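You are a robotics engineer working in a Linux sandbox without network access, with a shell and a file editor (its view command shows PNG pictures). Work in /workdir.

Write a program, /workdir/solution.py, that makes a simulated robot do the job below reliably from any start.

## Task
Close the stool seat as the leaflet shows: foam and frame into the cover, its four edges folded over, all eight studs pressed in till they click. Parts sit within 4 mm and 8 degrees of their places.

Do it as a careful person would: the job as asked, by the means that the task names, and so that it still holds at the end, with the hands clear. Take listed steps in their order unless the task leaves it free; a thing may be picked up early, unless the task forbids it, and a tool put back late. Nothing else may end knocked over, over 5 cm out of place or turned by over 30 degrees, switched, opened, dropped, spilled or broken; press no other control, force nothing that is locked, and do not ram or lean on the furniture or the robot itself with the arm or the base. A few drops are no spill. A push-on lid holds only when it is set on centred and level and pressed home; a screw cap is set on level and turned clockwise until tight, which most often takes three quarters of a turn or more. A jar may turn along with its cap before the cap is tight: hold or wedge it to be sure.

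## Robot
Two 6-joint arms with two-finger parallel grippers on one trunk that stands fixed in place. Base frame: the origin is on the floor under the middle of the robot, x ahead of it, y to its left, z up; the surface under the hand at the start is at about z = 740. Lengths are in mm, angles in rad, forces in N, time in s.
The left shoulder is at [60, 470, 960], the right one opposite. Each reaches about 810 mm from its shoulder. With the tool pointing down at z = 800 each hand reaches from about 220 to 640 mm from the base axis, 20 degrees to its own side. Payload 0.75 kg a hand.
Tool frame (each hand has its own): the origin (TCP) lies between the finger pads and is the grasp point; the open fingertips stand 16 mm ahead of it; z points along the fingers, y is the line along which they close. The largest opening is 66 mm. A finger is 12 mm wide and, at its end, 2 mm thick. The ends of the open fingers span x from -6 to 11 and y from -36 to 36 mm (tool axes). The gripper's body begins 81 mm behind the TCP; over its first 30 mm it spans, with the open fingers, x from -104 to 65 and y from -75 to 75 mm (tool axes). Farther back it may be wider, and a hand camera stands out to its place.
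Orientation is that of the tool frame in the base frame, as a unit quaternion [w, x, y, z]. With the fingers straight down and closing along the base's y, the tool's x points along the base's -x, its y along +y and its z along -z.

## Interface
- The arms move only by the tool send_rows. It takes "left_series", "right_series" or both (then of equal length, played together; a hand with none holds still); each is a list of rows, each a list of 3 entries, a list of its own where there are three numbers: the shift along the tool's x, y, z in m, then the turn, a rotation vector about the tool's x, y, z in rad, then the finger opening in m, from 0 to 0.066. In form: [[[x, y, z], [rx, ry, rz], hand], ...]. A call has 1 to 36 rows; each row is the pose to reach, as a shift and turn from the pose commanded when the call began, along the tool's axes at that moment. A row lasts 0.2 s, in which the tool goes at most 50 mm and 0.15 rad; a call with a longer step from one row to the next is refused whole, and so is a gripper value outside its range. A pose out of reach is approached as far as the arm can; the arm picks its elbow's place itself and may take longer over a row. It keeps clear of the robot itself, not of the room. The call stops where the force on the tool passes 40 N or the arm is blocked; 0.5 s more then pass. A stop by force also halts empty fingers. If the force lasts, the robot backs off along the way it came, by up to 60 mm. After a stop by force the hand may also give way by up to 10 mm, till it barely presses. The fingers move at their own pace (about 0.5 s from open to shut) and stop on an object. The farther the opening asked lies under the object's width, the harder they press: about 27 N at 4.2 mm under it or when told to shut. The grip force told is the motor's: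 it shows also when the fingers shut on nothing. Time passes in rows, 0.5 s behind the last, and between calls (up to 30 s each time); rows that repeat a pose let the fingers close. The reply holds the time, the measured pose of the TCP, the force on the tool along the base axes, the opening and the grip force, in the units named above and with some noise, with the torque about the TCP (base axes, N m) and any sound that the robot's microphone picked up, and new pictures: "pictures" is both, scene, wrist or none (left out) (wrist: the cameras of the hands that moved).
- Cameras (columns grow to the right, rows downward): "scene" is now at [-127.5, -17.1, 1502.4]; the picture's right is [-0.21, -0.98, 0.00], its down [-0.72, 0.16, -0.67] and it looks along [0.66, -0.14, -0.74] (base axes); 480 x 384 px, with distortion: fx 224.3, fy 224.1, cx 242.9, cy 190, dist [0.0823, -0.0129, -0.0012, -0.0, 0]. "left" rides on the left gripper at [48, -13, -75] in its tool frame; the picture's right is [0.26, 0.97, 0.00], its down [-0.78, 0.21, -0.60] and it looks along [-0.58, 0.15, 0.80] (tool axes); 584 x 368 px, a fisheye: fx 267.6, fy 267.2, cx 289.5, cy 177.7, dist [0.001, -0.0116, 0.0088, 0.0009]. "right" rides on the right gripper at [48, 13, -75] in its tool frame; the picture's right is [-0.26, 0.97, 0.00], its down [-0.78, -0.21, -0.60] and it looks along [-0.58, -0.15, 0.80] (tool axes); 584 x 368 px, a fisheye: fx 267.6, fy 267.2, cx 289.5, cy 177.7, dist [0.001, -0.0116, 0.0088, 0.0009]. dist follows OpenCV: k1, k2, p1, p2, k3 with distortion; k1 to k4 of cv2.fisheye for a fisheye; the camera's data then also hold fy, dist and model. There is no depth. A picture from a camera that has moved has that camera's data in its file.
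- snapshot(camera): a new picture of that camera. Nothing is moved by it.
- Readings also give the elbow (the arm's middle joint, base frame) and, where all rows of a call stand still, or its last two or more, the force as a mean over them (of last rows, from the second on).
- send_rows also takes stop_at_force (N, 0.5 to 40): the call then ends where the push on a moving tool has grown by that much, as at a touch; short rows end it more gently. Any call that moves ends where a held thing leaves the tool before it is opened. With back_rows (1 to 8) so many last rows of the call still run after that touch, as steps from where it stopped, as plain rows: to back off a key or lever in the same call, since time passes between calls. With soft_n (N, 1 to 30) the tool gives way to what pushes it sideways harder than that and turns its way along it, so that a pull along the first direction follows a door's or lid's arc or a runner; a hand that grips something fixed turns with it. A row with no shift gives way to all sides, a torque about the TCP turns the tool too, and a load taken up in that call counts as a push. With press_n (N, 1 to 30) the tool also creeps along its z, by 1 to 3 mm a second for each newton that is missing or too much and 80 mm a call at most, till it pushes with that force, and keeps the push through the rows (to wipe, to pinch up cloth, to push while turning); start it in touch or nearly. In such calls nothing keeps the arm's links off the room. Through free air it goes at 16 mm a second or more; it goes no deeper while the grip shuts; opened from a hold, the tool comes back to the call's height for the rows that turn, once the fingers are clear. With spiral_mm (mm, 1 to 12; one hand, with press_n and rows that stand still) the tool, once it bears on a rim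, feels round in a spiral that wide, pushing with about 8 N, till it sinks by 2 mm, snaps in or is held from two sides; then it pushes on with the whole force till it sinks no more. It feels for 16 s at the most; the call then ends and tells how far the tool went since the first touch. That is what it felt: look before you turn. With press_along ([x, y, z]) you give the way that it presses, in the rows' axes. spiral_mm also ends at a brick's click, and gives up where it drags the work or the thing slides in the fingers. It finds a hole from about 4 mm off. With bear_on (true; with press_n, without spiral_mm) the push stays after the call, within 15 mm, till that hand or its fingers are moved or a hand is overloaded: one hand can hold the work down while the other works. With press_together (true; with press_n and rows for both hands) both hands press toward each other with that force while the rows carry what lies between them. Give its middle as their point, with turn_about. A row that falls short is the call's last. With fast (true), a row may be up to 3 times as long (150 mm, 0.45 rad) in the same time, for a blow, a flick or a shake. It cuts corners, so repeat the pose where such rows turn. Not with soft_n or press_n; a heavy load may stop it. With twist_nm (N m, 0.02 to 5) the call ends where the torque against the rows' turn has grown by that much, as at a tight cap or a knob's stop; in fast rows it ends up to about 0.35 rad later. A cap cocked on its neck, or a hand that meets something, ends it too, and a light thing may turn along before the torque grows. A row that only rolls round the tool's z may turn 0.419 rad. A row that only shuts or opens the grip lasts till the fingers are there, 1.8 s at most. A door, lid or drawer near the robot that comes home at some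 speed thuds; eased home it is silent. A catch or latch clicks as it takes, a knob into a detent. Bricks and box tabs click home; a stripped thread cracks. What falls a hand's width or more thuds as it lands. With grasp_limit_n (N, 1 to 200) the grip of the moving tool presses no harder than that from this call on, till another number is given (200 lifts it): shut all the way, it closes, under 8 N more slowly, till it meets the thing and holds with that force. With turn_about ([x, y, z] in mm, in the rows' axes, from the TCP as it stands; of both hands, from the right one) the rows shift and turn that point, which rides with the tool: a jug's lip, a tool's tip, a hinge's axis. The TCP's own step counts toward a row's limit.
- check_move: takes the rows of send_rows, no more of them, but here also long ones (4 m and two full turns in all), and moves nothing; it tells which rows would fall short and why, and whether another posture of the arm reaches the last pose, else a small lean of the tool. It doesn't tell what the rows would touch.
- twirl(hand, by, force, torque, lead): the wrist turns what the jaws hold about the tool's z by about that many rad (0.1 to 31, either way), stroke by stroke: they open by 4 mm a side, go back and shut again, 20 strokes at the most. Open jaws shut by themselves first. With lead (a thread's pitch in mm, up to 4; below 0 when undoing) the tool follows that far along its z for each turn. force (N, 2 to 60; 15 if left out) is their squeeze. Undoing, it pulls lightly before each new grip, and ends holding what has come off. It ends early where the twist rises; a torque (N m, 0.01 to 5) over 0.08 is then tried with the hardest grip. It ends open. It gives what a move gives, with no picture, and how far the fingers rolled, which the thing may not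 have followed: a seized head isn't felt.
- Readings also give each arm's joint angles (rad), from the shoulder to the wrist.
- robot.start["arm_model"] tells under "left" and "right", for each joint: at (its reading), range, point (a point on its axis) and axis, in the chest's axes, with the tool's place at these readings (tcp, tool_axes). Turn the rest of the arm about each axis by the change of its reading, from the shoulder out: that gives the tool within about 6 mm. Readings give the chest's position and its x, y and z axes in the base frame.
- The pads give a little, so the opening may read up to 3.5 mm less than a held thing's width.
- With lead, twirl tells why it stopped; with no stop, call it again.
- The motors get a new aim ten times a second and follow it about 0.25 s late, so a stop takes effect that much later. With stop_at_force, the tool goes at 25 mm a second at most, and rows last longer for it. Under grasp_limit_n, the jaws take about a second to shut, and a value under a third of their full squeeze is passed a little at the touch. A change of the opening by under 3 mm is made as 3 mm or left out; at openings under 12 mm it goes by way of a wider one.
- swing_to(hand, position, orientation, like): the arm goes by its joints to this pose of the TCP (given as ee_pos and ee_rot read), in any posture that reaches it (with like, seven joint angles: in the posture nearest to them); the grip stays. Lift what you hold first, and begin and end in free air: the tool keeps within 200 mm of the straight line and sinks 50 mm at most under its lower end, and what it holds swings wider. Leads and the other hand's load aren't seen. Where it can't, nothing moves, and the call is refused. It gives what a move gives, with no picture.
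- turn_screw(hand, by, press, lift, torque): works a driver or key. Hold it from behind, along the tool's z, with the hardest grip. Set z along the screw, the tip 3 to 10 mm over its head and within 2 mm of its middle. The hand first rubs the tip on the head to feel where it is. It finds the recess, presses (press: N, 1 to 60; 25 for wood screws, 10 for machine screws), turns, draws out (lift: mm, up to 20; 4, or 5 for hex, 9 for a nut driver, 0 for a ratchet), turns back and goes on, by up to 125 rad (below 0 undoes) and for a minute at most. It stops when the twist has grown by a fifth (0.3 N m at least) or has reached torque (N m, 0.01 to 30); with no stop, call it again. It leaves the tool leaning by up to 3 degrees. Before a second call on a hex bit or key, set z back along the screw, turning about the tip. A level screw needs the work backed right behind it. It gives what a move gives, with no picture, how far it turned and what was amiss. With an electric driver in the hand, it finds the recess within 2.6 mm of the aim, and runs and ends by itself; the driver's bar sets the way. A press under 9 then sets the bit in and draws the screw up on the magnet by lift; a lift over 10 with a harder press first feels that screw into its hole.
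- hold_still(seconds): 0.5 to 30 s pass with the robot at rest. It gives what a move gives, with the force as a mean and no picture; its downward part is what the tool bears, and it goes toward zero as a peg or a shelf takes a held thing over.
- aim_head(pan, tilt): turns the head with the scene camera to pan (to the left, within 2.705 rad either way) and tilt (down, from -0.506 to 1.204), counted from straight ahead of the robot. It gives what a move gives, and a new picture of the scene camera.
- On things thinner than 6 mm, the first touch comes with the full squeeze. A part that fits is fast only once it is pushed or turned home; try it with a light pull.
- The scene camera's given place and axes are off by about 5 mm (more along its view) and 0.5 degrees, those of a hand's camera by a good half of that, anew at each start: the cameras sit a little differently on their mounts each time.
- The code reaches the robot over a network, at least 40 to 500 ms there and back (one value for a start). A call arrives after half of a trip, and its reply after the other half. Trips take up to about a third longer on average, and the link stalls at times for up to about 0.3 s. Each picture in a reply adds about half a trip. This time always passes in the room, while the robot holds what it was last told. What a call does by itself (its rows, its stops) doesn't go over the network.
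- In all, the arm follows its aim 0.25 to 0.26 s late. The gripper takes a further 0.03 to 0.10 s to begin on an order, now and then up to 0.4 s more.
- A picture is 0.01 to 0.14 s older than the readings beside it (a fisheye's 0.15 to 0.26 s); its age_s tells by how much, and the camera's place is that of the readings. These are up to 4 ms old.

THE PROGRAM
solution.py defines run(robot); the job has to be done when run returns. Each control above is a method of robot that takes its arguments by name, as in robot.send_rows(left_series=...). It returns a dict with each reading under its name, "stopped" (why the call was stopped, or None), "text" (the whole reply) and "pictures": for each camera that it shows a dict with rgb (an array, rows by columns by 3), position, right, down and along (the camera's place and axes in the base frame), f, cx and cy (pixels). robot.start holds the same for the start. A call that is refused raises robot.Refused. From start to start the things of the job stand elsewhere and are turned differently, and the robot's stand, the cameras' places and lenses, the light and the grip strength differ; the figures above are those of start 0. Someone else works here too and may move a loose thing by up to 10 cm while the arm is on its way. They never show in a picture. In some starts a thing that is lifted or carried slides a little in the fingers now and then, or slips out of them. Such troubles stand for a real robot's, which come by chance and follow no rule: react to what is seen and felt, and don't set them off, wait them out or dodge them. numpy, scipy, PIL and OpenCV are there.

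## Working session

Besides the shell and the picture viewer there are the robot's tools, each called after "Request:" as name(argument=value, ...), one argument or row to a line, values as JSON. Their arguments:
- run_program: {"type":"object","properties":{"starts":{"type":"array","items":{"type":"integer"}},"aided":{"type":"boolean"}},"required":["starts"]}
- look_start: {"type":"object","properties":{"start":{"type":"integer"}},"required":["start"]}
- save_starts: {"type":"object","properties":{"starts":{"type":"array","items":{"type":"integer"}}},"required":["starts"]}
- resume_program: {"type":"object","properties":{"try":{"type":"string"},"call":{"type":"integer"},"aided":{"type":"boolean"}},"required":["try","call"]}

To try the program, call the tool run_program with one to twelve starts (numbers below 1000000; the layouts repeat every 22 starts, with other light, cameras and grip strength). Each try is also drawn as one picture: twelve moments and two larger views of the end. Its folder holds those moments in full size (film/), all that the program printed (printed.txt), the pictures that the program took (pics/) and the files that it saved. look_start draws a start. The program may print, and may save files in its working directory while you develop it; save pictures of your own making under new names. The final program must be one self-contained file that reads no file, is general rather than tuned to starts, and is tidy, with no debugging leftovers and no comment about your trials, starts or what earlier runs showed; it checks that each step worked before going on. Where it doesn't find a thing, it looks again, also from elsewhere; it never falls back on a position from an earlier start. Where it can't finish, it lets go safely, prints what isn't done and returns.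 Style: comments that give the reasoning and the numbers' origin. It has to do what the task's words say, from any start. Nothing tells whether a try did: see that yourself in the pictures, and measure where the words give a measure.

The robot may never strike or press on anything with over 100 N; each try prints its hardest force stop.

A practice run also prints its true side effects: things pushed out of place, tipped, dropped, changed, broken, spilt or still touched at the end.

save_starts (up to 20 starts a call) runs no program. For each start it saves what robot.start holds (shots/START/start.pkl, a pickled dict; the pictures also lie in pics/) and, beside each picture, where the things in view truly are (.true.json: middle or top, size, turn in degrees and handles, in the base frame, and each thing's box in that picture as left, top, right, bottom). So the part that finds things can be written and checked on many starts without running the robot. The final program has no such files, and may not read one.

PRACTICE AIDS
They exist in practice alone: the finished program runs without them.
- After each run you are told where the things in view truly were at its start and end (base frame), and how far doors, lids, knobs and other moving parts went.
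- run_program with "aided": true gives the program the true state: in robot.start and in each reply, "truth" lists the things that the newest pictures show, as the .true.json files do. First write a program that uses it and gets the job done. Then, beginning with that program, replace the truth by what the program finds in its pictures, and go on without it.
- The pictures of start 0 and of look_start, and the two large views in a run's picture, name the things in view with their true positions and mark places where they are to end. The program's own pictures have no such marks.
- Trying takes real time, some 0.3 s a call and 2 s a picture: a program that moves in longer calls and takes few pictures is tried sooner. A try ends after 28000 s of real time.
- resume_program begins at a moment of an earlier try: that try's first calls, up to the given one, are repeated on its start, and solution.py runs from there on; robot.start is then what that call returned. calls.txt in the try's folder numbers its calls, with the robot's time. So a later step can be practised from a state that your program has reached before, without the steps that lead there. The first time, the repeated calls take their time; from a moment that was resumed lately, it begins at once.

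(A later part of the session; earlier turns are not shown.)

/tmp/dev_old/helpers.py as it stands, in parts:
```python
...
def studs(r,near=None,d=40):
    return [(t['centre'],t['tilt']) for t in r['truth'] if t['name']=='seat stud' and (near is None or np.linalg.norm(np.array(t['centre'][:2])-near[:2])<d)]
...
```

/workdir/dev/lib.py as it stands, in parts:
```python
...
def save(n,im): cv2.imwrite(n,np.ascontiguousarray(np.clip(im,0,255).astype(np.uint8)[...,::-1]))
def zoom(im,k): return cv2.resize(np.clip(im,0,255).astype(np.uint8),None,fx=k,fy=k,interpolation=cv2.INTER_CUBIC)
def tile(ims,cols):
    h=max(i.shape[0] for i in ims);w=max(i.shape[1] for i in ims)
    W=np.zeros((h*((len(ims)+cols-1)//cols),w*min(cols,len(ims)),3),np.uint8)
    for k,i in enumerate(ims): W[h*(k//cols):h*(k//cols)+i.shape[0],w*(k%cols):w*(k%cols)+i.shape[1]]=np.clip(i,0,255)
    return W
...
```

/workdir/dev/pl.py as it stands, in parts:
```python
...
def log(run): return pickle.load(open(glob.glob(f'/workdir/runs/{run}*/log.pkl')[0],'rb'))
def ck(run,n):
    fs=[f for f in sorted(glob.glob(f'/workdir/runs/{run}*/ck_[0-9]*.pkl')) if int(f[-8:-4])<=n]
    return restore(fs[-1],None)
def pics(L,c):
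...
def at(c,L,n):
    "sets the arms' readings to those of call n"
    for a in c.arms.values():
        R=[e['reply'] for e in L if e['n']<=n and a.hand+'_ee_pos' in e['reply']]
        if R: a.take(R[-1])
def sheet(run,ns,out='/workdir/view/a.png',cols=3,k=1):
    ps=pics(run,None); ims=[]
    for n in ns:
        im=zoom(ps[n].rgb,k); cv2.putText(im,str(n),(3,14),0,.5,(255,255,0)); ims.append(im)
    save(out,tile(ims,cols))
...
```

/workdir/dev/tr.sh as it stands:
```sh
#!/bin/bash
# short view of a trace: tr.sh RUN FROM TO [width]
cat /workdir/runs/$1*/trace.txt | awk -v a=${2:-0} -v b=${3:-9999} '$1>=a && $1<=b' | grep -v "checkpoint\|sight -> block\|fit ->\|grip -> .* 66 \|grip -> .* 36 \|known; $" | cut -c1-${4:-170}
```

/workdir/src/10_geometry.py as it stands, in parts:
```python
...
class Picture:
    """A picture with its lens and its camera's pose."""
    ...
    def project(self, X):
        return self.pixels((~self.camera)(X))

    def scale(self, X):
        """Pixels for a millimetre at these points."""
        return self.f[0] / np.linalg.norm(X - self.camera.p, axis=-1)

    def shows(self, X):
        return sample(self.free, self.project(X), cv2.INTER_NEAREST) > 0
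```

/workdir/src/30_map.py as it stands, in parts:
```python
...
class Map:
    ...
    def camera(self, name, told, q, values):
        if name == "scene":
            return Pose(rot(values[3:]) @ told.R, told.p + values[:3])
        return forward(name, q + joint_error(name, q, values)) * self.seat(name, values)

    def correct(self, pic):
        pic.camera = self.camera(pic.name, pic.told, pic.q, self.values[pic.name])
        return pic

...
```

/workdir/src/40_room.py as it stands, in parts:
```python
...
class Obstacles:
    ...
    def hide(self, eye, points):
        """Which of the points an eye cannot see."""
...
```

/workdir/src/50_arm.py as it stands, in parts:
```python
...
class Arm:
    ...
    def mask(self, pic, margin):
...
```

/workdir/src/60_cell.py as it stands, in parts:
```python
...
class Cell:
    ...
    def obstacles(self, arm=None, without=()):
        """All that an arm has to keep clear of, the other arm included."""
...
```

```bash
cd /workdir/dev; for s in 5 9 19; do echo "== $s"; ./tr.sh 056_start$s | grep -B3 "TROUBLE" | grep -v "set_stud\|take_stud\|^--\|recover\|locate" | cut -c1-150 | head -28; done
```

```text
== 5
 245       note_studs -> 7 known; (508 186 748 t179 p4)
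 245     TROUBLE in see_stud a stud is not where it was
 443   see_seated -> [346.24 118.35 820.85]T(343 123 807 t0)
 445     TROUBLE in see_stud a stud is not where it was
 450     study stud(490.0 106.0 755.0 y0.0 t0.0) sure=False pin=0
 453       TROUBLE in see_stud a stud is not where it was
 498     sweep 1 14
 505       note_studs -> 1 known; (549 134 761 t2 p0)
 508     TROUBLE in see_stud a stud is not where it was
 513     sweep 1 14
 537       note_studs -> 1 known; (548 134 760 t3 p0)
 540       note_studs -> 1 known; ?(554 136 755 t0 p0)
 540     TROUBLE in see_stud a stud is not where it was
 546     study stud(554.0 136.0 755.0 y0.0 t0.0) sure=False pin=0
 549         note_studs -> 1 known; (548 134 762 t0 p8)
 549       see_stud -> stud(548.4 133.5 761.6 y117.1 t0.4) sure=True pin=8T(546 142 754 t0)
 552     TROUBLE in see_stud a stud is not where it was
 557     sweep 1 14
 596     sweep 1 14
 604       note_studs -> 1 known; (549 131 765 t1 p0)
 608     TROUBLE in see_stud a stud is not where it was
 613     sweep 1 14
 619       note_studs -> 1 known; (549 133 761 t1 p1)
 622       note_studs -> 1 known; ?(554 136 755 t0 p0)
 622     TROUBLE in see_stud a stud is not where it was
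 627     study stud(554.0 136.0 755.0 y0.0 t0.0) sure=False pin=0
 630         note_studs -> 1 known; (549 134 762 t1 p8)
 630       see_stud -> stud(548.8 134.1 762.3 y115.1 t0.9) sure=True pin=8T(546 142 754 t0)
== 9
 157   !! heard thud stopped None fold
 161     sight -> cover n230/383 s0.92 (399.3 1.4 740.8 y89.5 t0.2)T(398 3 764 y-90 t0)
 161   inspect -> set() seat(1.4 0.0 44.0 y-0.0 t0.0)T(398 4 794 y90 t0)T(399 2 764 y-91 t0)[('left ', 132.5), ('right', 132.5), ('front', -0.0), ('ba
 161 TROUBLE in fold the edge has not stayed down
 227       note_studs -> 6 known; (576 324 768 t3 p7)
 227     see_stud -> stud(576.1 323.8 768.0 y-88.0 t2.7) sure=True pin=7T(572 327 762 t3)
 229     TROUBLE in see_stud a stud is not where it was
 392   see_seated -> [467.44  75.05 820.09]T(465 78 807 t0)
 394     TROUBLE in see_stud a stud is not where it was
 498       note_studs -> 2 known; ?(310 74 801 t0 p0)
 505     study stud(310.0 74.0 801.0 y0.0 t0.0) sure=False pin=0
 507         note_studs -> 1 known; ?(416 88 823 t0 p0)
 507       TROUBLE in see_stud a stud is not where it was
 512     study stud(416.0 88.0 823.0 y0.0 t0.0) sure=False pin=0
 514         note_studs -> 1 known; ?(314 90 823 t0 p0)
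 514       TROUBLE in see_stud a stud is not where it was
 518     study stud(314.0 90.0 823.0 y0.0 t0.0) sure=False pin=0
 520       TROUBLE in see_stud a stud is not where it was
 524     sweep 1 14
 533       note_studs -> 1 known; (576 327 767 t3 p6)
 536     TROUBLE in see_stud a stud is not where it was
 543     sweep 1 14
 555       note_studs -> 4 known; (355 -72 798 t89 p0) ?(292 -68 823 t0 p0) ?(310 -70 801 t0 p0) ?(292 60 823 t0 p0)
 555     study stud(355.0 -71.8 797.8 y-94.0 t88.9) sure=True pin=0
 557       TROUBLE in see_stud a stud is not where it was
 563     study stud(292.0 -68.0 823.0 y0.0 t0.0) sure=False pin=0
 565       TROUBLE in see_stud a stud is not where it was
 569     study stud(292.0 60.0 823.0 y0.0 t0.0) sure=False pin=0
== 19
 357     study stud(592.0 214.9 746.1 y-9.5 t179.8) sure=True pin=7
 360         note_studs -> 2 known; (589 194 762 t1 p2) (590 214 748 t178 p7)
 360       see_stud -> stud(590.1 214.0 747.9 y-9.5 t178.5) sure=True pin=7T(595 210 754 t180)
 362       TROUBLE in see_stud a stud is not where it was
 404     see_stud -> stud(362.3 337.1 746.8 y-140.0 t69.9) sure=True pin=12T(370 344 750 t90)
 407     TROUBLE in see_stud a stud is not where it was
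 547       note_studs -> 1 known; (362 344 753 t60 p0)
 547     study stud(362.2 344.3 753.0 y121.5 t60.4) sure=True pin=0
 549         note_studs -> 1 known; ?(366 344 755 t0 p0)
 549       TROUBLE in see_stud a stud is not where it was
 558         note_studs -> 1 known; (361 338 748 t90 p16)
 558       see_stud -> stud(361.4 337.9 747.7 y-116.0 t89.6) sure=True pin=16T(370 344 750 t90)
 561       note_studs -> 1 known; ?(362 332 755 t0 p0)
 561     TROUBLE in see_stud a stud is not where it was
 566     study stud(362.0 332.0 755.0 y0.0 t0.0) sure=False pin=0
 569         note_studs -> 1 known; ?(364 348 755 t0 p0)
 569       TROUBLE in see_stud a stud is not where it was
 576         note_studs -> 1 known; (360 340 750 t89 p0)
 576       see_stud -> stud(360.4 339.8 749.8 y59.1 t88.9) sure=True pin=0T(370 344 750 t90)
 578         note_studs -> 1 known; ?(358 322 755 t0 p0)
 578       TROUBLE in see_stud a stud is not where it was
 583     study stud(358.0 322.0 755.0 y0.0 t0.0) sure=False pin=0
 585         note_studs -> 1 known; ?(354 330 755 t0 p0)
 585       TROUBLE in see_stud a stud is not where it was
 592         note_studs -> 1 known; (361 338 748 t90 p16)
 592       see_stud -> stud(361.4 338.3 748.1 y-122.9 t89.7) sure=True pin=16T(370 344 750 t90)
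 595       note_studs -> 1 known; ?(362 332 755 t0 p0)
 595     TROUBLE in see_stud a stud is not where it was
```

```bash
cd /workdir/dev; cat > ms.py <<'E'
# multi-run sheet: ms.py cols zoom RUN:n,n,n ...
from pl import *
ims=[]
for a in sys.argv[3:]:
    run,ns=a.split(':'); ps=pics(run,None)
    for n in ns.split(','):
        im=zoom(ps[int(n)].rgb,float(sys.argv[2])); cv2.putText(im,run[-3:]+' '+n,(3,14),0,.5,(255,255,0)); ims.append(im)
save('/workdir/view/a.png',tile(ims,int(sys.argv[1])))
E
python3 ms.py 3 0.85 056_start5:245,508,540 056_start9:229,394,161 056_start19:362,407,549,561,569,578
```

```text
(no output)
```

View /workdir/view/a.png

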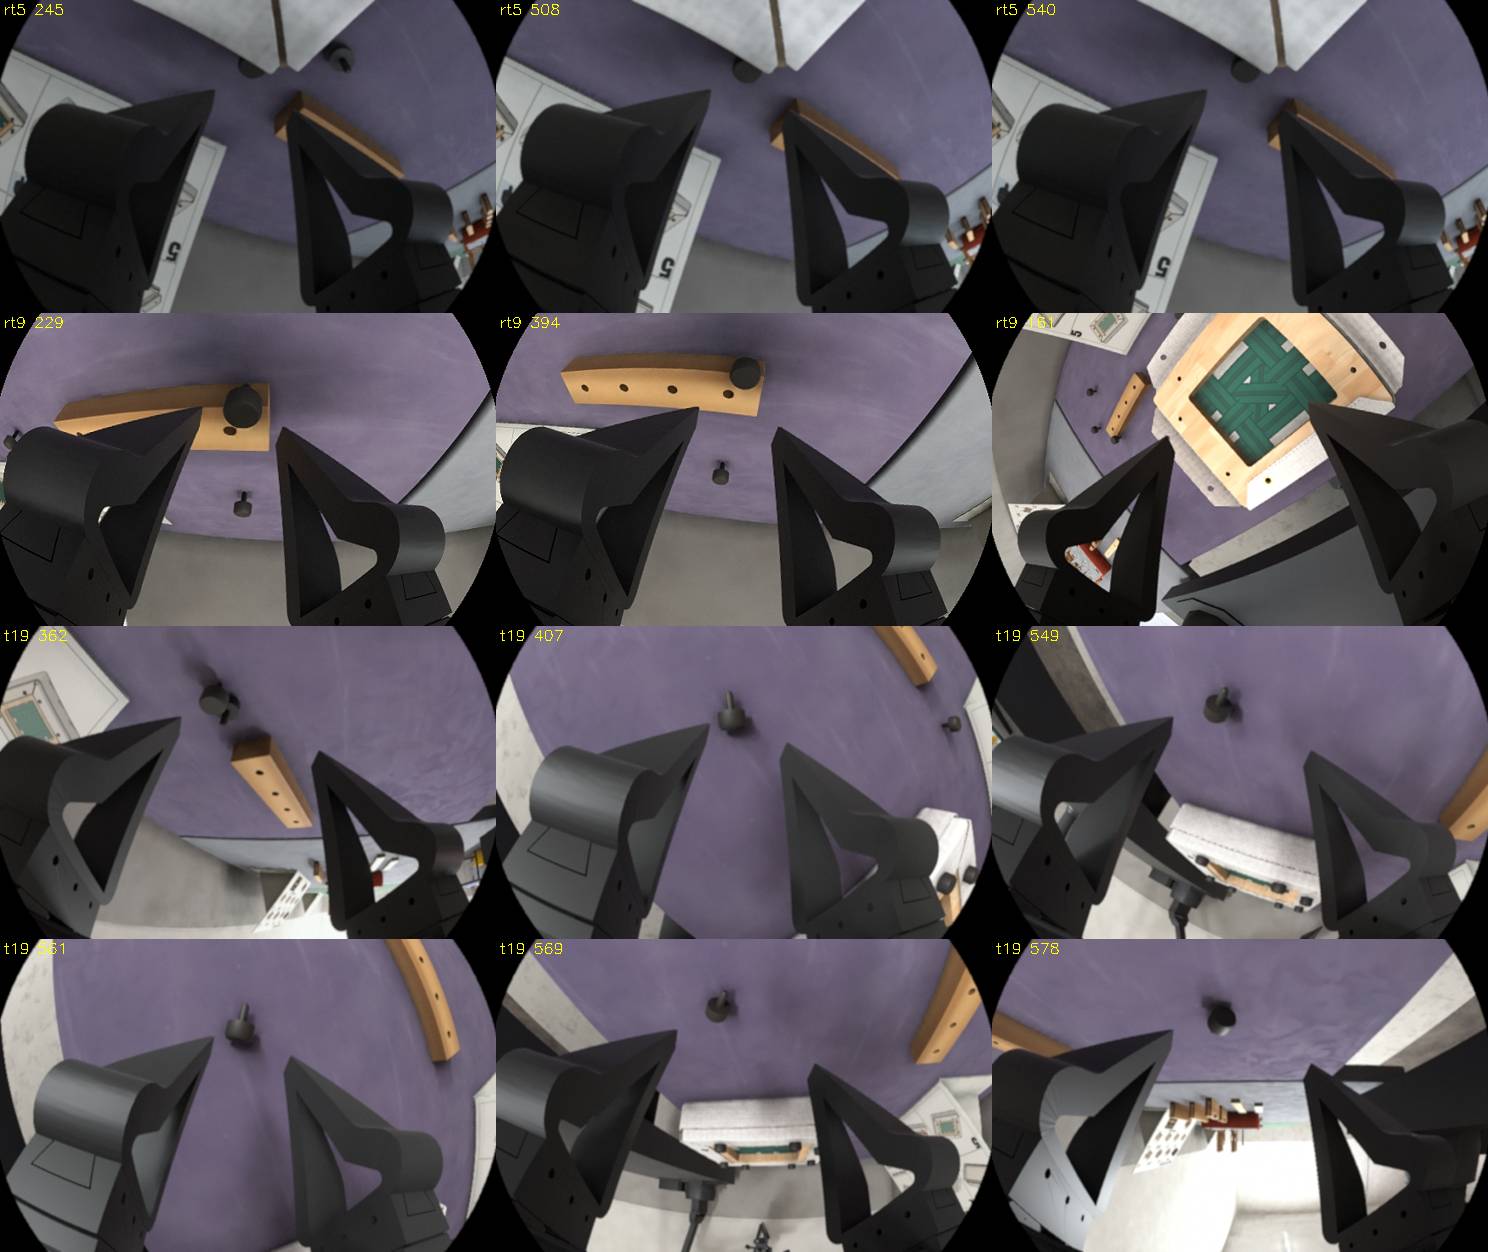

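```bash
cd /workdir/dev; cat > mk.py <<'E'
# builds the stud test set
from pl import *
import copy
D=[]
for run in sys.argv[1:]:
    L=log(run); last=None; studs={}
    ps=pics(L,None); cks=sorted(int(f[-8:-4]) for f in glob.glob(f'/workdir/runs/{run}*/ck_[0-9]*.pkl'))
    seen=set()
    for n,p in ps.items():
        if p.name=='scene' or not any(t in p.tag for t in ('sweep','see_stud')) or n<cks[min(1,len(cks)-1)]: continue
        key=tuple(np.round(p.told.p/25))
        if key in seen: continue
        seen.add(key)
        c=ck(run,n); at(c,L,n)
        m=min([k for k in cks if k>n] or [cks[-1]]); c.things['cover']=ck(run,m).things['cover']
        c.map.sightings=[]; c.studs=[]
        data=p.reply['pictures'][p.name]
        for a in c.arms.values(): a.reply=None
        T=[(np.array(t['centre']),t['tilt']) for t in p.truth if t.get('name')=='seat stud']
        D.append(dict(run=run,n=n,name=p.name,data=data,q=p.q,gap=p.gap,cell=c,T=T,tag=p.tag))
pickle.dump(D,open('/workdir/dev/studs.pkl','wb')); print(len(D))
E
python3 mk.py 053 055_start0 055_start1 056_start1/ 056_start5 056_start6 056_start8 056_start9 056_start19 2>&1 | tail -3; ls -la studs.pkl
```

```text
    def log(run): return pickle.load(open(glob.glob(f'/workdir/runs/{run}*/log.pkl')[0],'rb'))
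                                          ~~~~~~~~~~~~~~~~~~~~~~~~~~~~~~~~~~~~~~~~~~^^^
IndexError: list index out of rangels: cannot access 'studs.pkl': No such file or directory
```

```bash
cd /workdir/dev; python3 - <<'E'
p='pl.py'; s=open(p).read()
s=s.replace("def log(run): return pickle.load(open(glob.glob(f'/workdir/runs/{run}*/log.pkl')[0],'rb'))","def rd(run): return sorted(glob.glob(f'/workdir/runs/{run}*'),key=len)[0]\ndef log(run): return pickle.load(open(rd(run)+'/log.pkl','rb'))")
s=s.replace("glob.glob(f'/workdir/runs/{run}*/ck_[0-9]*.pkl')","glob.glob(rd(run)+'/ck_[0-9]*.pkl')")
open(p,'w').write(s)
p='mk.py'; s=open(p).read()
s=s.replace("glob.glob(f'/workdir/runs/{run}*/ck_[0-9]*.pkl')","glob.glob(rd(run)+'/ck_[0-9]*.pkl')")
open(p,'w').write(s)
E
sed -i 's#cat /workdir/runs/$1\*/trace.txt#cat $(ls -d /workdir/runs/$1* | head -1)/trace.txt#' tr.sh
python3 mk.py 053 055_start0 055_start1 056_start1 056_start5 056_start6 056_start8 056_start9 056_start19 2>&1 | tail -3; ls -la studs.pkl
cat > ev.py <<'E'
from pl import *
def load():
    D=pickle.load(open('/workdir/dev/studs.pkl','rb'))
    for d in D:
        c=d['cell']; p=Picture(d['name'],d['data']); p.q=d['q']; p.gap=d['gap']; d['pic']=c.arms[p.name].mask(c.map.correct(p),4)
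    return D
def near(d,reach=260):
    "true loose studs that should show"
    p,c=d['pic'],d['cell']
    return [(x,t) for x,t in d['T'] if x[2]<790 and np.linalg.norm(x-p.camera.p)<reach and p.shows(x+np.array([[0,0,5],[8,0,5],[-8,0,5],[0,8,5],[0,-8,5.]])).all() and not c.obstacles(c.arms[p.name],('studs','block left','block right')).hide(p.camera.p,x[None]+5*UP)[0]]
def crop(p,x,im=None,size=96):
    uv=p.project(x); r=26*p.scale(x)
    M=np.array([[2*r/size,0,uv[0]-r],[0,2*r/size,uv[1]-r]])
    return cv2.warpAffine(p.rgb if im is None else im,M,(size,size),flags=cv2.INTER_CUBIC|cv2.WARP_INVERSE_MAP)
E
cat > t3.py <<'E'
from ev import *
D=load(); rng=np.random.default_rng(0)
I=[(d,x,t) for d in D for x,t in near(d,200)]; print(len(I),sum(t>20 for _,_,t in I))
pick=[I[i] for i in rng.choice([i for i,e in enumerate(I) if e[2]>20],8,replace=False)]+[I[i] for i in rng.choice(len(I),6)]
rows=[[],[],[],[]]
for d,x,t in pick:
    p=d['pic']; R,G,B=np.moveaxis(p.rgb,2,0)
    for row,im in zip(rows,(p.rgb*1.6,p.vivid*1.3,((R+B)/2-G)*6+40,(B-G)*5+40)):
        a=crop(p,x,im if im.ndim==3 else np.dstack([im]*3)); row.append(a)
save('/workdir/view/a.png',tile(sum(rows,[]),14))
E
python3 t3.py
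```

```text
659
-rw-r--r-- 1 agent agent 429663395 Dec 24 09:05 studs.pkl
194 44
```

```bash
cd /workdir; ls; ls src dev; wc -l src/*; cat src/10_geometry.py src/20_edges.py src/25_shapes.py
```

```text
dev
pics
runs
shots
solution.py
src
start0
view
dev:
__pycache__
e.py
ed.py
ev.py
exp.py
lay.py
lib.py
mk.py
ms.py
pl.py
runner.py
sheet.py
studs.pkl
t1.py
t2.py
t3.py
t4.py
tr.sh

src:
10_geometry.py
20_edges.py
25_shapes.py
27_studs.py
30_map.py
40_room.py
50_arm.py
60_cell.py
70_parts.py
80_setting.py
90_job.py
   224 src/10_geometry.py
   151 src/20_edges.py
    79 src/25_shapes.py
    95 src/27_studs.py
   119 src/30_map.py
    91 src/40_room.py
   198 src/50_arm.py
   484 src/60_cell.py
   301 src/70_parts.py
   358 src/80_setting.py
    97 src/90_job.py
  2197 total
import itertools

import cv2
import numpy as np
from scipy.ndimage import gaussian_filter1d
from scipy.spatial.distance import cdist
from scipy.spatial.transform import Rotation

DEG = np.pi / 180
TABLE = 740.0
UP = np.array([0.0, 0.0, 1.0])


class Trouble(Exception):
    """A step did not work; the message says what is wrong."""


# ---------------------------------------------------------------- geometry

def rot_y(a):
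    c, s = np.cos(a), np.sin(a)
    return np.array([[c, 0, s], [0, 1, 0], [-s, 0, c]])


def rot_z(a):
    c, s = np.cos(a), np.sin(a)
    return np.array([[c, -s, 0], [s, c, 0], [0, 0, 1]])


def rot(vector):
    return cv2.Rodrigues(np.asarray(vector, float))[0]


def rot_vector(R):
    return Rotation.from_matrix(R).as_rotvec()


def unit(v):
    return v / (np.linalg.norm(v, axis=-1, keepdims=True) + 1e-12)


def wrap(a, period=2 * np.pi):
    return (a + period / 2) % period - period / 2


def heading(a):
    return np.array([np.cos(a), np.sin(a), 0.0])


def bearing(v):
    return np.arctan2(v[1], v[0])


def grid(*axes):
    return np.stack(np.meshgrid(*axes, indexing="ij"), -1).reshape(-1, len(axes))


def tool_axes(azimuth, lean=0.0):
    """Tool closing level and across the azimuth, its tips leant that way.

    With a positive lean the hand camera is on the low side of the hand."""
    return rot_z(azimuth) @ rot_y(np.pi - lean)


class Pose:
    """Axes R and origin p. pose(points) and pose * other carry into the outer frame."""

    def __init__(self, R=np.eye(3), p=(0, 0, 0)):
        self.R, self.p = R, np.array(p, float)

    def __call__(self, points):
        return np.asarray(points, float) @ self.R.T + self.p

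    def __mul__(self, other):
        return Pose(self.R @ other.R, self(other.p))

    def __invert__(self):
        return Pose(self.R.T, -self.p @ self.R)

    def __add__(self, shift):
        return Pose(self.R, self.p + shift)

    def back(self, distance):
        return self + -distance * self.R[:, 2]

    def toward(self, other, share):
        turn = rot(rot_vector(other.R @ self.R.T) * share)
        return Pose(turn @ self.R, self.p + (other.p - self.p) * share)

    def apart(self, other, lever):
        """The distance to another pose; a turn counts as the shift at a lever's end."""
        return np.linalg.norm(np.r_[other.p - self.p, lever * rot_vector(other.R @ self.R.T)])

    @property
    def yaw(self):
        return bearing(self.R[:, 0])

    @property
    def tilt(self):
        return np.arccos(np.clip(self.R[2, 2], -1, 1))


def level(x, y, yaw, z=TABLE):
    return Pose(rot_z(yaw), (x, y, z))


def pinned(R, point, place):
    """The pose with axes R that has a point of its own at a place."""
    return Pose(R, place - R @ point)


# The arm, as robot.start["arm_model"] and the readings give it: base yaw,
# shoulder, elbow and a roll-pitch-roll wrist. The left arm's yaw and rolls
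# count the other way round.
SIDE = {"right": 1, "left": -1}
UPPER_ARM, UPPER_BEND = np.hypot(300, 59.55), np.arctan2(59.55, 300)
FOREARM, HAND = 300.0, 199.7


def shoulder(hand):
    return np.array([60.0, -470.0 * SIDE[hand], 960.0])


def links(hand, q):
    """Elbow, wrist, TCP, tool axes and the six joint axes."""
    s = SIDE[hand]
    base = rot_z(s * q[0])
    elbow = shoulder(hand) + base @ rot_y(q[1] + UPPER_BEND)[:, 2] * UPPER_ARM
    forearm = base @ rot_y(q[1] + q[2])
    wrist = elbow + forearm[:, 2] * FOREARM
    rolled = forearm @ rot_z(s * q[3])
    R = rolled @ rot_y(q[4]) @ rot_z(s * q[5])
    axes = np.array([s * UP, base[:, 1], base[:, 1], s * forearm[:, 2],
                     rolled[:, 1], s * R[:, 2]])
    return elbow, wrist, wrist + R[:, 2] * HAND, R, axes


def forward(hand, q):
    p, R = links(hand, q)[2:4]
    return Pose(R, p)


def jacobian(hand, q):
    """Shift of the TCP (mm) and turn (rad) for each joint, 6 x 6."""
    elbow, wrist, p, _, axes = links(hand, q)
    pivots = np.array([shoulder(hand)] * 2 + [elbow] + [wrist] * 3)
    return np.vstack([np.cross(axes, p - pivots).T, axes.T])


def inverse(hand, tool):
    """Joint angles with the elbow up and the wrist bent down, or None."""
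    s = SIDE[hand]
    w = tool.p - tool.R[:, 2] * HAND - shoulder(hand)
    d = np.linalg.norm(w)
    if not 100 < d < UPPER_ARM + FOREARM - 0.5:
        return None
    yaw, slope = np.arctan2(w[1], w[0]), np.arccos(w[2] / d)
    upper = slope - np.arccos((UPPER_ARM**2 + d * d - FOREARM**2) / (2 * UPPER_ARM * d))
    fore = slope + np.arccos((FOREARM**2 + d * d - UPPER_ARM**2) / (2 * FOREARM * d))
    M = (rot_z(yaw) @ rot_y(fore)).T @ tool.R
    return np.array([s * yaw, upper - UPPER_BEND, fore - upper + UPPER_BEND,
                     s * np.arctan2(M[1, 2], M[0, 2]), np.arccos(np.clip(M[2, 2], -1, 1)),
                     s * np.arctan2(M[2, 1], -M[2, 0])])


def read_joints(reply, hand):
    """The joint readings (0.09 degree steps), refined by the finer TCP reading."""
    q = np.delete(np.array(reply[hand + "_joint angles"], float), 2)
    J = jacobian(hand, q)[:3]
    miss = np.array(reply[hand + "_ee_pos"]) - forward(hand, q).p
    return q + J.T @ np.linalg.solve(J @ J.T + 1e4 * np.eye(3), miss)


def sample(image, uv, how=cv2.INTER_LINEAR):
    """The grey image at pixel positions uv (..., 2); 0 outside it."""
    count = uv.size // 2
    rows = np.zeros((count // 256 + 1, 256, 2), np.float32)     # remap takes no long lists
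    rows.reshape(-1, 2)[:count] = uv.reshape(-1, 2)
    return cv2.remap(image, rows, None, how).ravel()[:count].reshape(uv.shape[:-1])


class Picture:
    """A picture with its lens and its camera's pose."""

    def __init__(self, name, data):
        self.name = name
        self.rgb = np.asarray(data["rgb"], np.float32)
        # The grey studs are dark in this; shadows keep their colour and stay lighter.
        self.vivid = self.rgb.max(2) + np.ptp(self.rgb, axis=2)
        self.fisheye = data["model"] == "fisheye"
        self.f = np.array([data["f"], data["fy"]])
        self.c = np.array([data["cx"], data["cy"]])
        self.k = np.array(data["dist"], float)
        u, _, v = np.linalg.svd(np.array([data["right"], data["down"], data["along"]]).T)
        self.camera = self.told = Pose(u @ v, data["position"])
        self.q = self.gap = None                            # of the hand that took it
        self.free = np.ones(self.rgb.shape[:2], np.uint8)   # 0 where the robot hides the room

    def pixels(self, X):
        """Pixels of points given in the camera's axes."""
        k = self.k
        if self.fisheye:
            r = np.hypot(X[..., 0], X[..., 1]) + 1e-9
            t = np.minimum(np.arctan2(r, X[..., 2]), 1.5)
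            scale = t * np.polyval([k[3], k[2], k[1], k[0], 1], t * t) / r
            return X[..., :2] * scale[..., None] * self.f + self.c
        xy = X[..., :2] / np.maximum(X[..., 2:], 1.0)
        x, y = xy[..., 0], xy[..., 1]
        r2 = np.minimum(x * x + y * y, 4.0)
        m = 1 + r2 * (k[0] + r2 * (k[1] + r2 * k[4]))
        return np.stack([x * m + 2 * k[2] * x * y + k[3] * (r2 + 2 * x * x),
                         y * m + k[2] * (r2 + 2 * y * y) + 2 * k[3] * x * y], -1) * self.f + self.c

    def project(self, X):
        return self.pixels((~self.camera)(X))

    def scale(self, X):
        """Pixels for a millimetre at these points."""
        return self.f[0] / np.linalg.norm(X - self.camera.p, axis=-1)

    def shows(self, X):
        return sample(self.free, self.project(X), cv2.INTER_NEAREST) > 0


# ---------------------------------------------------------------- fitting outlines to pictures

class Outline:
    """Points on the edges of a thing: place, tangent, the way to the darker side, the
    normal of the face that has to be seen for the edge to count, and a part's number."""

    def __init__(self, points, tangents, darker, normals, part=-1):
        self.points, self.tangents, self.darker, self.normals = self.vectors = [
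            np.broadcast_to(np.asarray(a, float), np.shape(points))
            for a in (points, tangents, darker, normals)]
        self.part = np.broadcast_to(part, len(points))

    def moved(self, pose):
        return Outline(pose(self.points), *(a @ pose.R.T for a in self.vectors[1:]), self.part)

    def only(self, keep):
        return Outline(*(a[keep] for a in self.vectors), self.part[keep])


def joined(outlines, part=None):
    outlines = list(outlines)
    return Outline(*(np.vstack(a) for a in zip(*(o.vectors for o in outlines))),
                   np.concatenate([o.part for o in outlines]) if part is None else part)


def quarter(k):
    return Pose(rot_z(k * np.pi / 2))


def line(a, b, darker, normal=UP, step=6.0, inset=3.0):
    a, b = np.array(a, float), np.array(b, float)
    length = np.linalg.norm(b - a)
    s = np.linspace(inset, length - inset, max(2, int(length / step)))
    return Outline(a + s[:, None] * unit(b - a), unit(b - a), darker, normal)


def rectangle(half, z, darker, inset, normal=UP):
    """darker is +1 for outside and -1 for inside; the normal is that of the side at +x."""
    return joined(line([half[k % 2], -half[1 - k % 2], z], [half[k % 2], half[1 - k % 2], z],
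                       [darker, 0, 0], normal, inset=inset).moved(quarter(k)) for k in range(4))


def hole(centre, radius, count, normal=UP):
    out = np.array([heading(a) for a in np.arange(count) * 2 * np.pi / count])
    return Outline(out * radius + centre, np.cross(UP, out), -out, normal)


def find_edges(pic, grey, outline, reach, free):
    """Looks across each point of an outline (camera axes) for the step to darker.

    Gives which points are in view, which have a step, its pixel and the way across."""
    X = outline.points
    uv = pic.pixels(X)
    along = unit(pic.pixels(X + 0.5 * outline.tangents) - uv)
    across = np.stack([-along[:, 1], along[:, 0]], 1)
    across *= np.sign(((pic.pixels(X + 0.5 * outline.darker) - uv) * across).sum(1))[:, None]
    s = np.arange(-reach - 2, reach + 2.01, 0.5)
    grid = uv[:, None] + s[:, None] * across[:, None]
    profile = sum(sample(grey, grid + k * along[:, None]) for k in (-1, 0, 1)) / 3
    open_view = sample(free, grid, cv2.INTER_NEAREST) > 0
    fall = -2 * gaussian_filter1d(profile, 1.6, axis=1, order=1) * open_view
    fall[:, :3] = fall[:, -3:] = 0
    n = np.arange(len(X))
    i = (fall * np.exp(-0.5 * (s / reach) ** 2)).argmax(1)
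    for _ in range(3):                      # from the weighted peak to the true one
        i = np.clip(i, 1, len(s) - 2)
        i = i + (fall[n, i + 1] > fall[n, i]) - 1 * (fall[n, i - 1] > fall[n, i])
    i = np.clip(i, 1, len(s) - 2)
    a, b, c = fall[n, i - 1], fall[n, i], fall[n, i + 1]
    offset = s[i] + 0.25 * (a - c) / np.minimum(a - 2 * b + c, -1e-6)
    seen = open_view[:, len(s) // 2] & ((unit(X) * outline.normals).sum(1) < -0.12)
    # The grain gives slopes of 1 to 2 grey levels a pixel; real edges give over 10.
    found = seen & (b > 5) & (a > 0) & (c > 0) & (np.abs(offset) <= reach)
    return seen, found, uv + across * offset[:, None], across


class Fit:
    """Fits the pose of an outline to a picture's edges, within shrinking reaches (px).

    It may be off the expected pose by so many mm along and degrees about its own axes.
    A warp (points, part, *values) may also change its shape, by values of the sizes in `play`.
    One more number takes up the glare, by which bright faces look up to 0.5 px too large."""

    def __init__(self, pic, grey, outline, expected, reaches, mm, degrees,
                 free=None, start=None, warp=None, play=()):
        free = pic.free if free is None else free
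        origin = ~pic.camera * expected
        spread = np.r_[np.broadcast_to(mm, 3), np.broadcast_to(degrees, 3) * DEG, 0.3, play]

        def pose(x):
            return origin * Pose(rot(x[3:6]), x[:3])

        def points(x):
            return pose(x)(warp(outline.points, outline.part, *x[7:]) if warp else outline.points)

        def misses(x):
            return (((pic.pixels(points(x)) - uv) * across).sum(1) + x[6])[found]

        x = np.zeros(len(spread)) if start is None else start
        for reach in reaches:
            now = Outline(points(x), *outline.moved(pose(x)).vectors[1:])
            seen, found, uv, across = find_edges(pic, grey, now, reach, free)
            scatter = max(0.25, reach / 6)
            for _ in range(3):
                r = misses(x)
                J = np.array([misses(x + 1e-3 * e) - r for e in np.diag(spread)]).T / 1e-3
                w = 1 / (scatter**2 + r * r)                # Cauchy weights
                x = x - spread * np.linalg.solve(J.T * w @ J + np.eye(len(x)), J.T @ (w * r) + x / spread)
        self.x, self.surprise = x, ((x / spread) ** 2).sum()
        self.relative, self.pose = pose(x), pic.camera * pose(x)
        self.points, self.part, self.uv, self.across = points(x), outline.part, uv, across
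        self.seen, self.good = seen, found.copy()
        self.good[found] = np.abs(misses(x)) < 0.8
        self.count = int(self.good.sum())
        self.share = self.count / max(seen.sum(), 1)


def search(pic, grey, outline, around, span, turns, cell, best):
    """The likeliest poses of an outline within span (x, y) of a pose, in that pose's plane.

    The picture is laid out as top views, one for each height in the outline, and
    the fall in brightness across the outline is summed for every place and turn."""
    pad = int(np.abs(outline.points[:, :2]).max() * 1.42 / cell) + 2
    nx, ny = (2 * int(s / cell) + 1 for s in span)
    xs, ys = (cell * (np.arange(n + 2 * pad) - pad - n // 2) for n in (nx, ny))
    grey = cv2.GaussianBlur(grey, (0, 0), 1.5 if pic.fisheye else 0.5)
    levels = np.round(outline.points[:, 2] / 5) * 5
    falls = {}
    for z in np.unique(levels):
        uv = pic.project(around(grid(xs, ys, [z]))).reshape(len(xs), len(ys), 2)
        free = cv2.erode(sample(pic.free, uv, cv2.INTER_NEAREST), np.ones((3, 3), np.uint8))
        fall = -np.array(np.gradient(sample(grey, uv)))
        fall *= free / (np.hypot(*fall) + 12)       # all clear edges count alike
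        falls[z] = [cv2.GaussianBlur(f, (0, 0), 0.9) for f in fall]
    scores = np.zeros((len(turns), nx, ny), np.float32)
    for score, turn in zip(scores, turns):
        turned = outline.moved(Pose(rot_z(turn)))
        cells = np.round(turned.points[:, :2] / cell).astype(int) + pad
        ways = unit(turned.darker[:, :2]).astype(np.float32)
        for (i, j), way, z in zip(cells[::2], ways[::2], levels[::2]):
            for k in (0, 1):
                score += way[k] * falls[z][k][i:i + nx, j:j + ny]
    poses = []
    for _ in range(best):
        k, i, j = np.unravel_index(scores.argmax(), scores.shape)
        poses.append(around * level(xs[i + pad], ys[j + pad], turns[k], 0))
        scores[np.abs(wrap(turns - turns[k], np.pi)) < 7 * DEG,
               max(i - 3, 0):i + 4, max(j - 3, 0):j + 4] = -1e9
    return poses


# ---------------------------------------------------------------- the parts
# All sizes are measured in the hand cameras' pictures. A part's own x runs along
# its longer side, and its origin lies under its middle.

RIM = 49.0                      # height of the cover's wall, where the edges hinge
HINGE = (141.0, 126.0)          # of the short (0, 2) and the long edges (1, 3)
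OPEN = 134 * DEG                # an edge as it lies at first
SEATS = {"foam": 4.0, "frame": 44.0}    # the heights at which they lie in the cover
FRAME_TOP, SEAT_TOP = 64.0, 68.0        # the frame's upper face, and a folded edge's
WINDOW = (81.0, 71.0)           # half the frame's opening; the webbing is at its bottom
SIZES = {"foam": (135, 120, 40), "frame": (136, 121, 20), "block": (90, 20, 24)}
HOLES = np.array([(x * a, y * b, 0.0) for x, y in ((70, 102), (117, 58)) for b in (1, -1) for a in (1, -1)])
EDGE_HOLES = (4, 6), (0, 1), (5, 7), (2, 3)
OUT = np.array([1.0, 0.0, 0.0])
INSIDE = 4                      # the part number of what is not outline; the edges have 0 to 3

FOAM = joined([rectangle(SIZES["foam"], 40, 1, 14), joined([hole([x, 0, 40], 23, 32) for x in (37, -37)], INSIDE)])
FRAME_MIDDLE = joined([rectangle(WINDOW, 20, -1, 8)] + [hole(c + 20 * UP, 3.4, 8) for c in HOLES], INSIDE)
FRAME = joined([rectangle(SIZES["frame"], 20, 1, 10), FRAME_MIDDLE])
EYELET, EYELET_HOLE = (hole([0, 0, 0], radius, 40) for radius in (7.25, 4.7))
BLOCK = rectangle(SIZES["block"], 24, 1, 3)
# The leaflet is an A3 board that leans back by 30 degrees; its origin is under its front edge.
LEAFLET = joined([line([2, -210, 4], [2, 210, 4], -OUT, step=12),
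                  line([150, -210, 261], [150, 210, 261], OUT, step=12),
                  line([2, 210, 4], [150, 210, 261], [0, 1, 0], step=14),
                  line([2, -210, 4], [150, -210, 261], [0, -1, 0], step=14)])
OUTLINES = {"foam": FOAM, "frame": FRAME, "block": BLOCK, "leaflet": LEAFLET}
# Weights of red, green and blue: wood is red against the table, but less blue than the cover.
COLOURS = {"cover": (0.33, 0, 0.67), "block": (1.2, 0, -0.8), "eyelet": (-1, 0, 2)}


def frame_shifted(points, part, x, y, turn):
    return np.where((part == INSIDE)[:, None], level(x, y, turn, 0)(points), points)


def squashed(points, part, share):
    return points * [1 - share, 1, 1]


def edge_outline(k, folded):
    """Cover edge k: it rises 14 mm from the hinge, then runs 41.5 mm inward."""
    half, spacing = ((84.7, 58), (99.8, 70))[k % 2]
    if folded:      # its upper face with the eyelets' dark rings, and its fold against the table
        z = SEAT_TOP - RIM
        parts = [line([-39, -half, z], [-39, half, z], -OUT, step=8),
                 line([-1, -half - 22, z - 0.7], [-1, half + 22, z - 0.7], OUT, -OUT, step=10)]
        parts += [hole([-24, s * spacing, z + 0.2], 7.25, 16) for s in (1, -1)]
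    else:           # its lower face with the mitres and the eyelets' holes
        parts = [line([-41.5, -half, 13.9], [-41.5, half, 13.9], -OUT, -UP)]
        for s in (1, -1):
            parts += [line([-41.5, s * half, 13.9], [-15.5, s * (half + 26), 13.9], [-1, s, 0], -UP, 4),
                      hole([-26.4, s * spacing, 13.9], 4.9, 10, -UP)]
    return joined(parts, k).moved(quarter(k) * Pose(rot_y(0 if folded else OPEN), [HINGE[k % 2], 0, RIM]))


def finger_outline(gap):
    """The three edges by which the hand camera sees each fingertip, in tool axes."""
    parts = []
    for s in (1, -1):
        far, near, outer = ([x, s * (gap / 2 + y), 16] for x, y in ((-1.7, 0), (7.8, 0), (7.8, 2.3)))
        parts += [line(far, np.add(far, [-10.7, s * 2.9, -30]), [0, s, 0], -UP, 2.6, 4.5),
                  line(far, near, [0, s, -0.2], -UP, 1.5, 1.5),
                  line(outer, np.add(outer, [5.2, s * 10.5, -25]), [-1, 0, -0.5], -UP, 2.2, 4)]
    return joined(parts)


def finger_hulls(gap):
    """Corners of each finger's blade and of its root, in tool axes."""
    blade = [(x, y, 16) for x in (-1.7, 7.8) for y in (0, 2.3)]
    heel = [(x, y, -44) for x in (-23.2, 20.3) for y in (5.9, 27.4)]
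    root = [(x, y, z) for x in (-24, 26) for y in (6, 44) for z in (-42, -74)]
    return [(np.array(hull, float) + [0, gap / 2, 0]) * [1, s, 1]
            for hull in (blade + heel, root) for s in (1, -1)]


TIP = np.array([3.0, 0.0, 16.0])        # midway between the fingertips' ends, in tool axes
PINCH = np.array([3.0, 0.0, 12.0])      # where they take a stud's head
```

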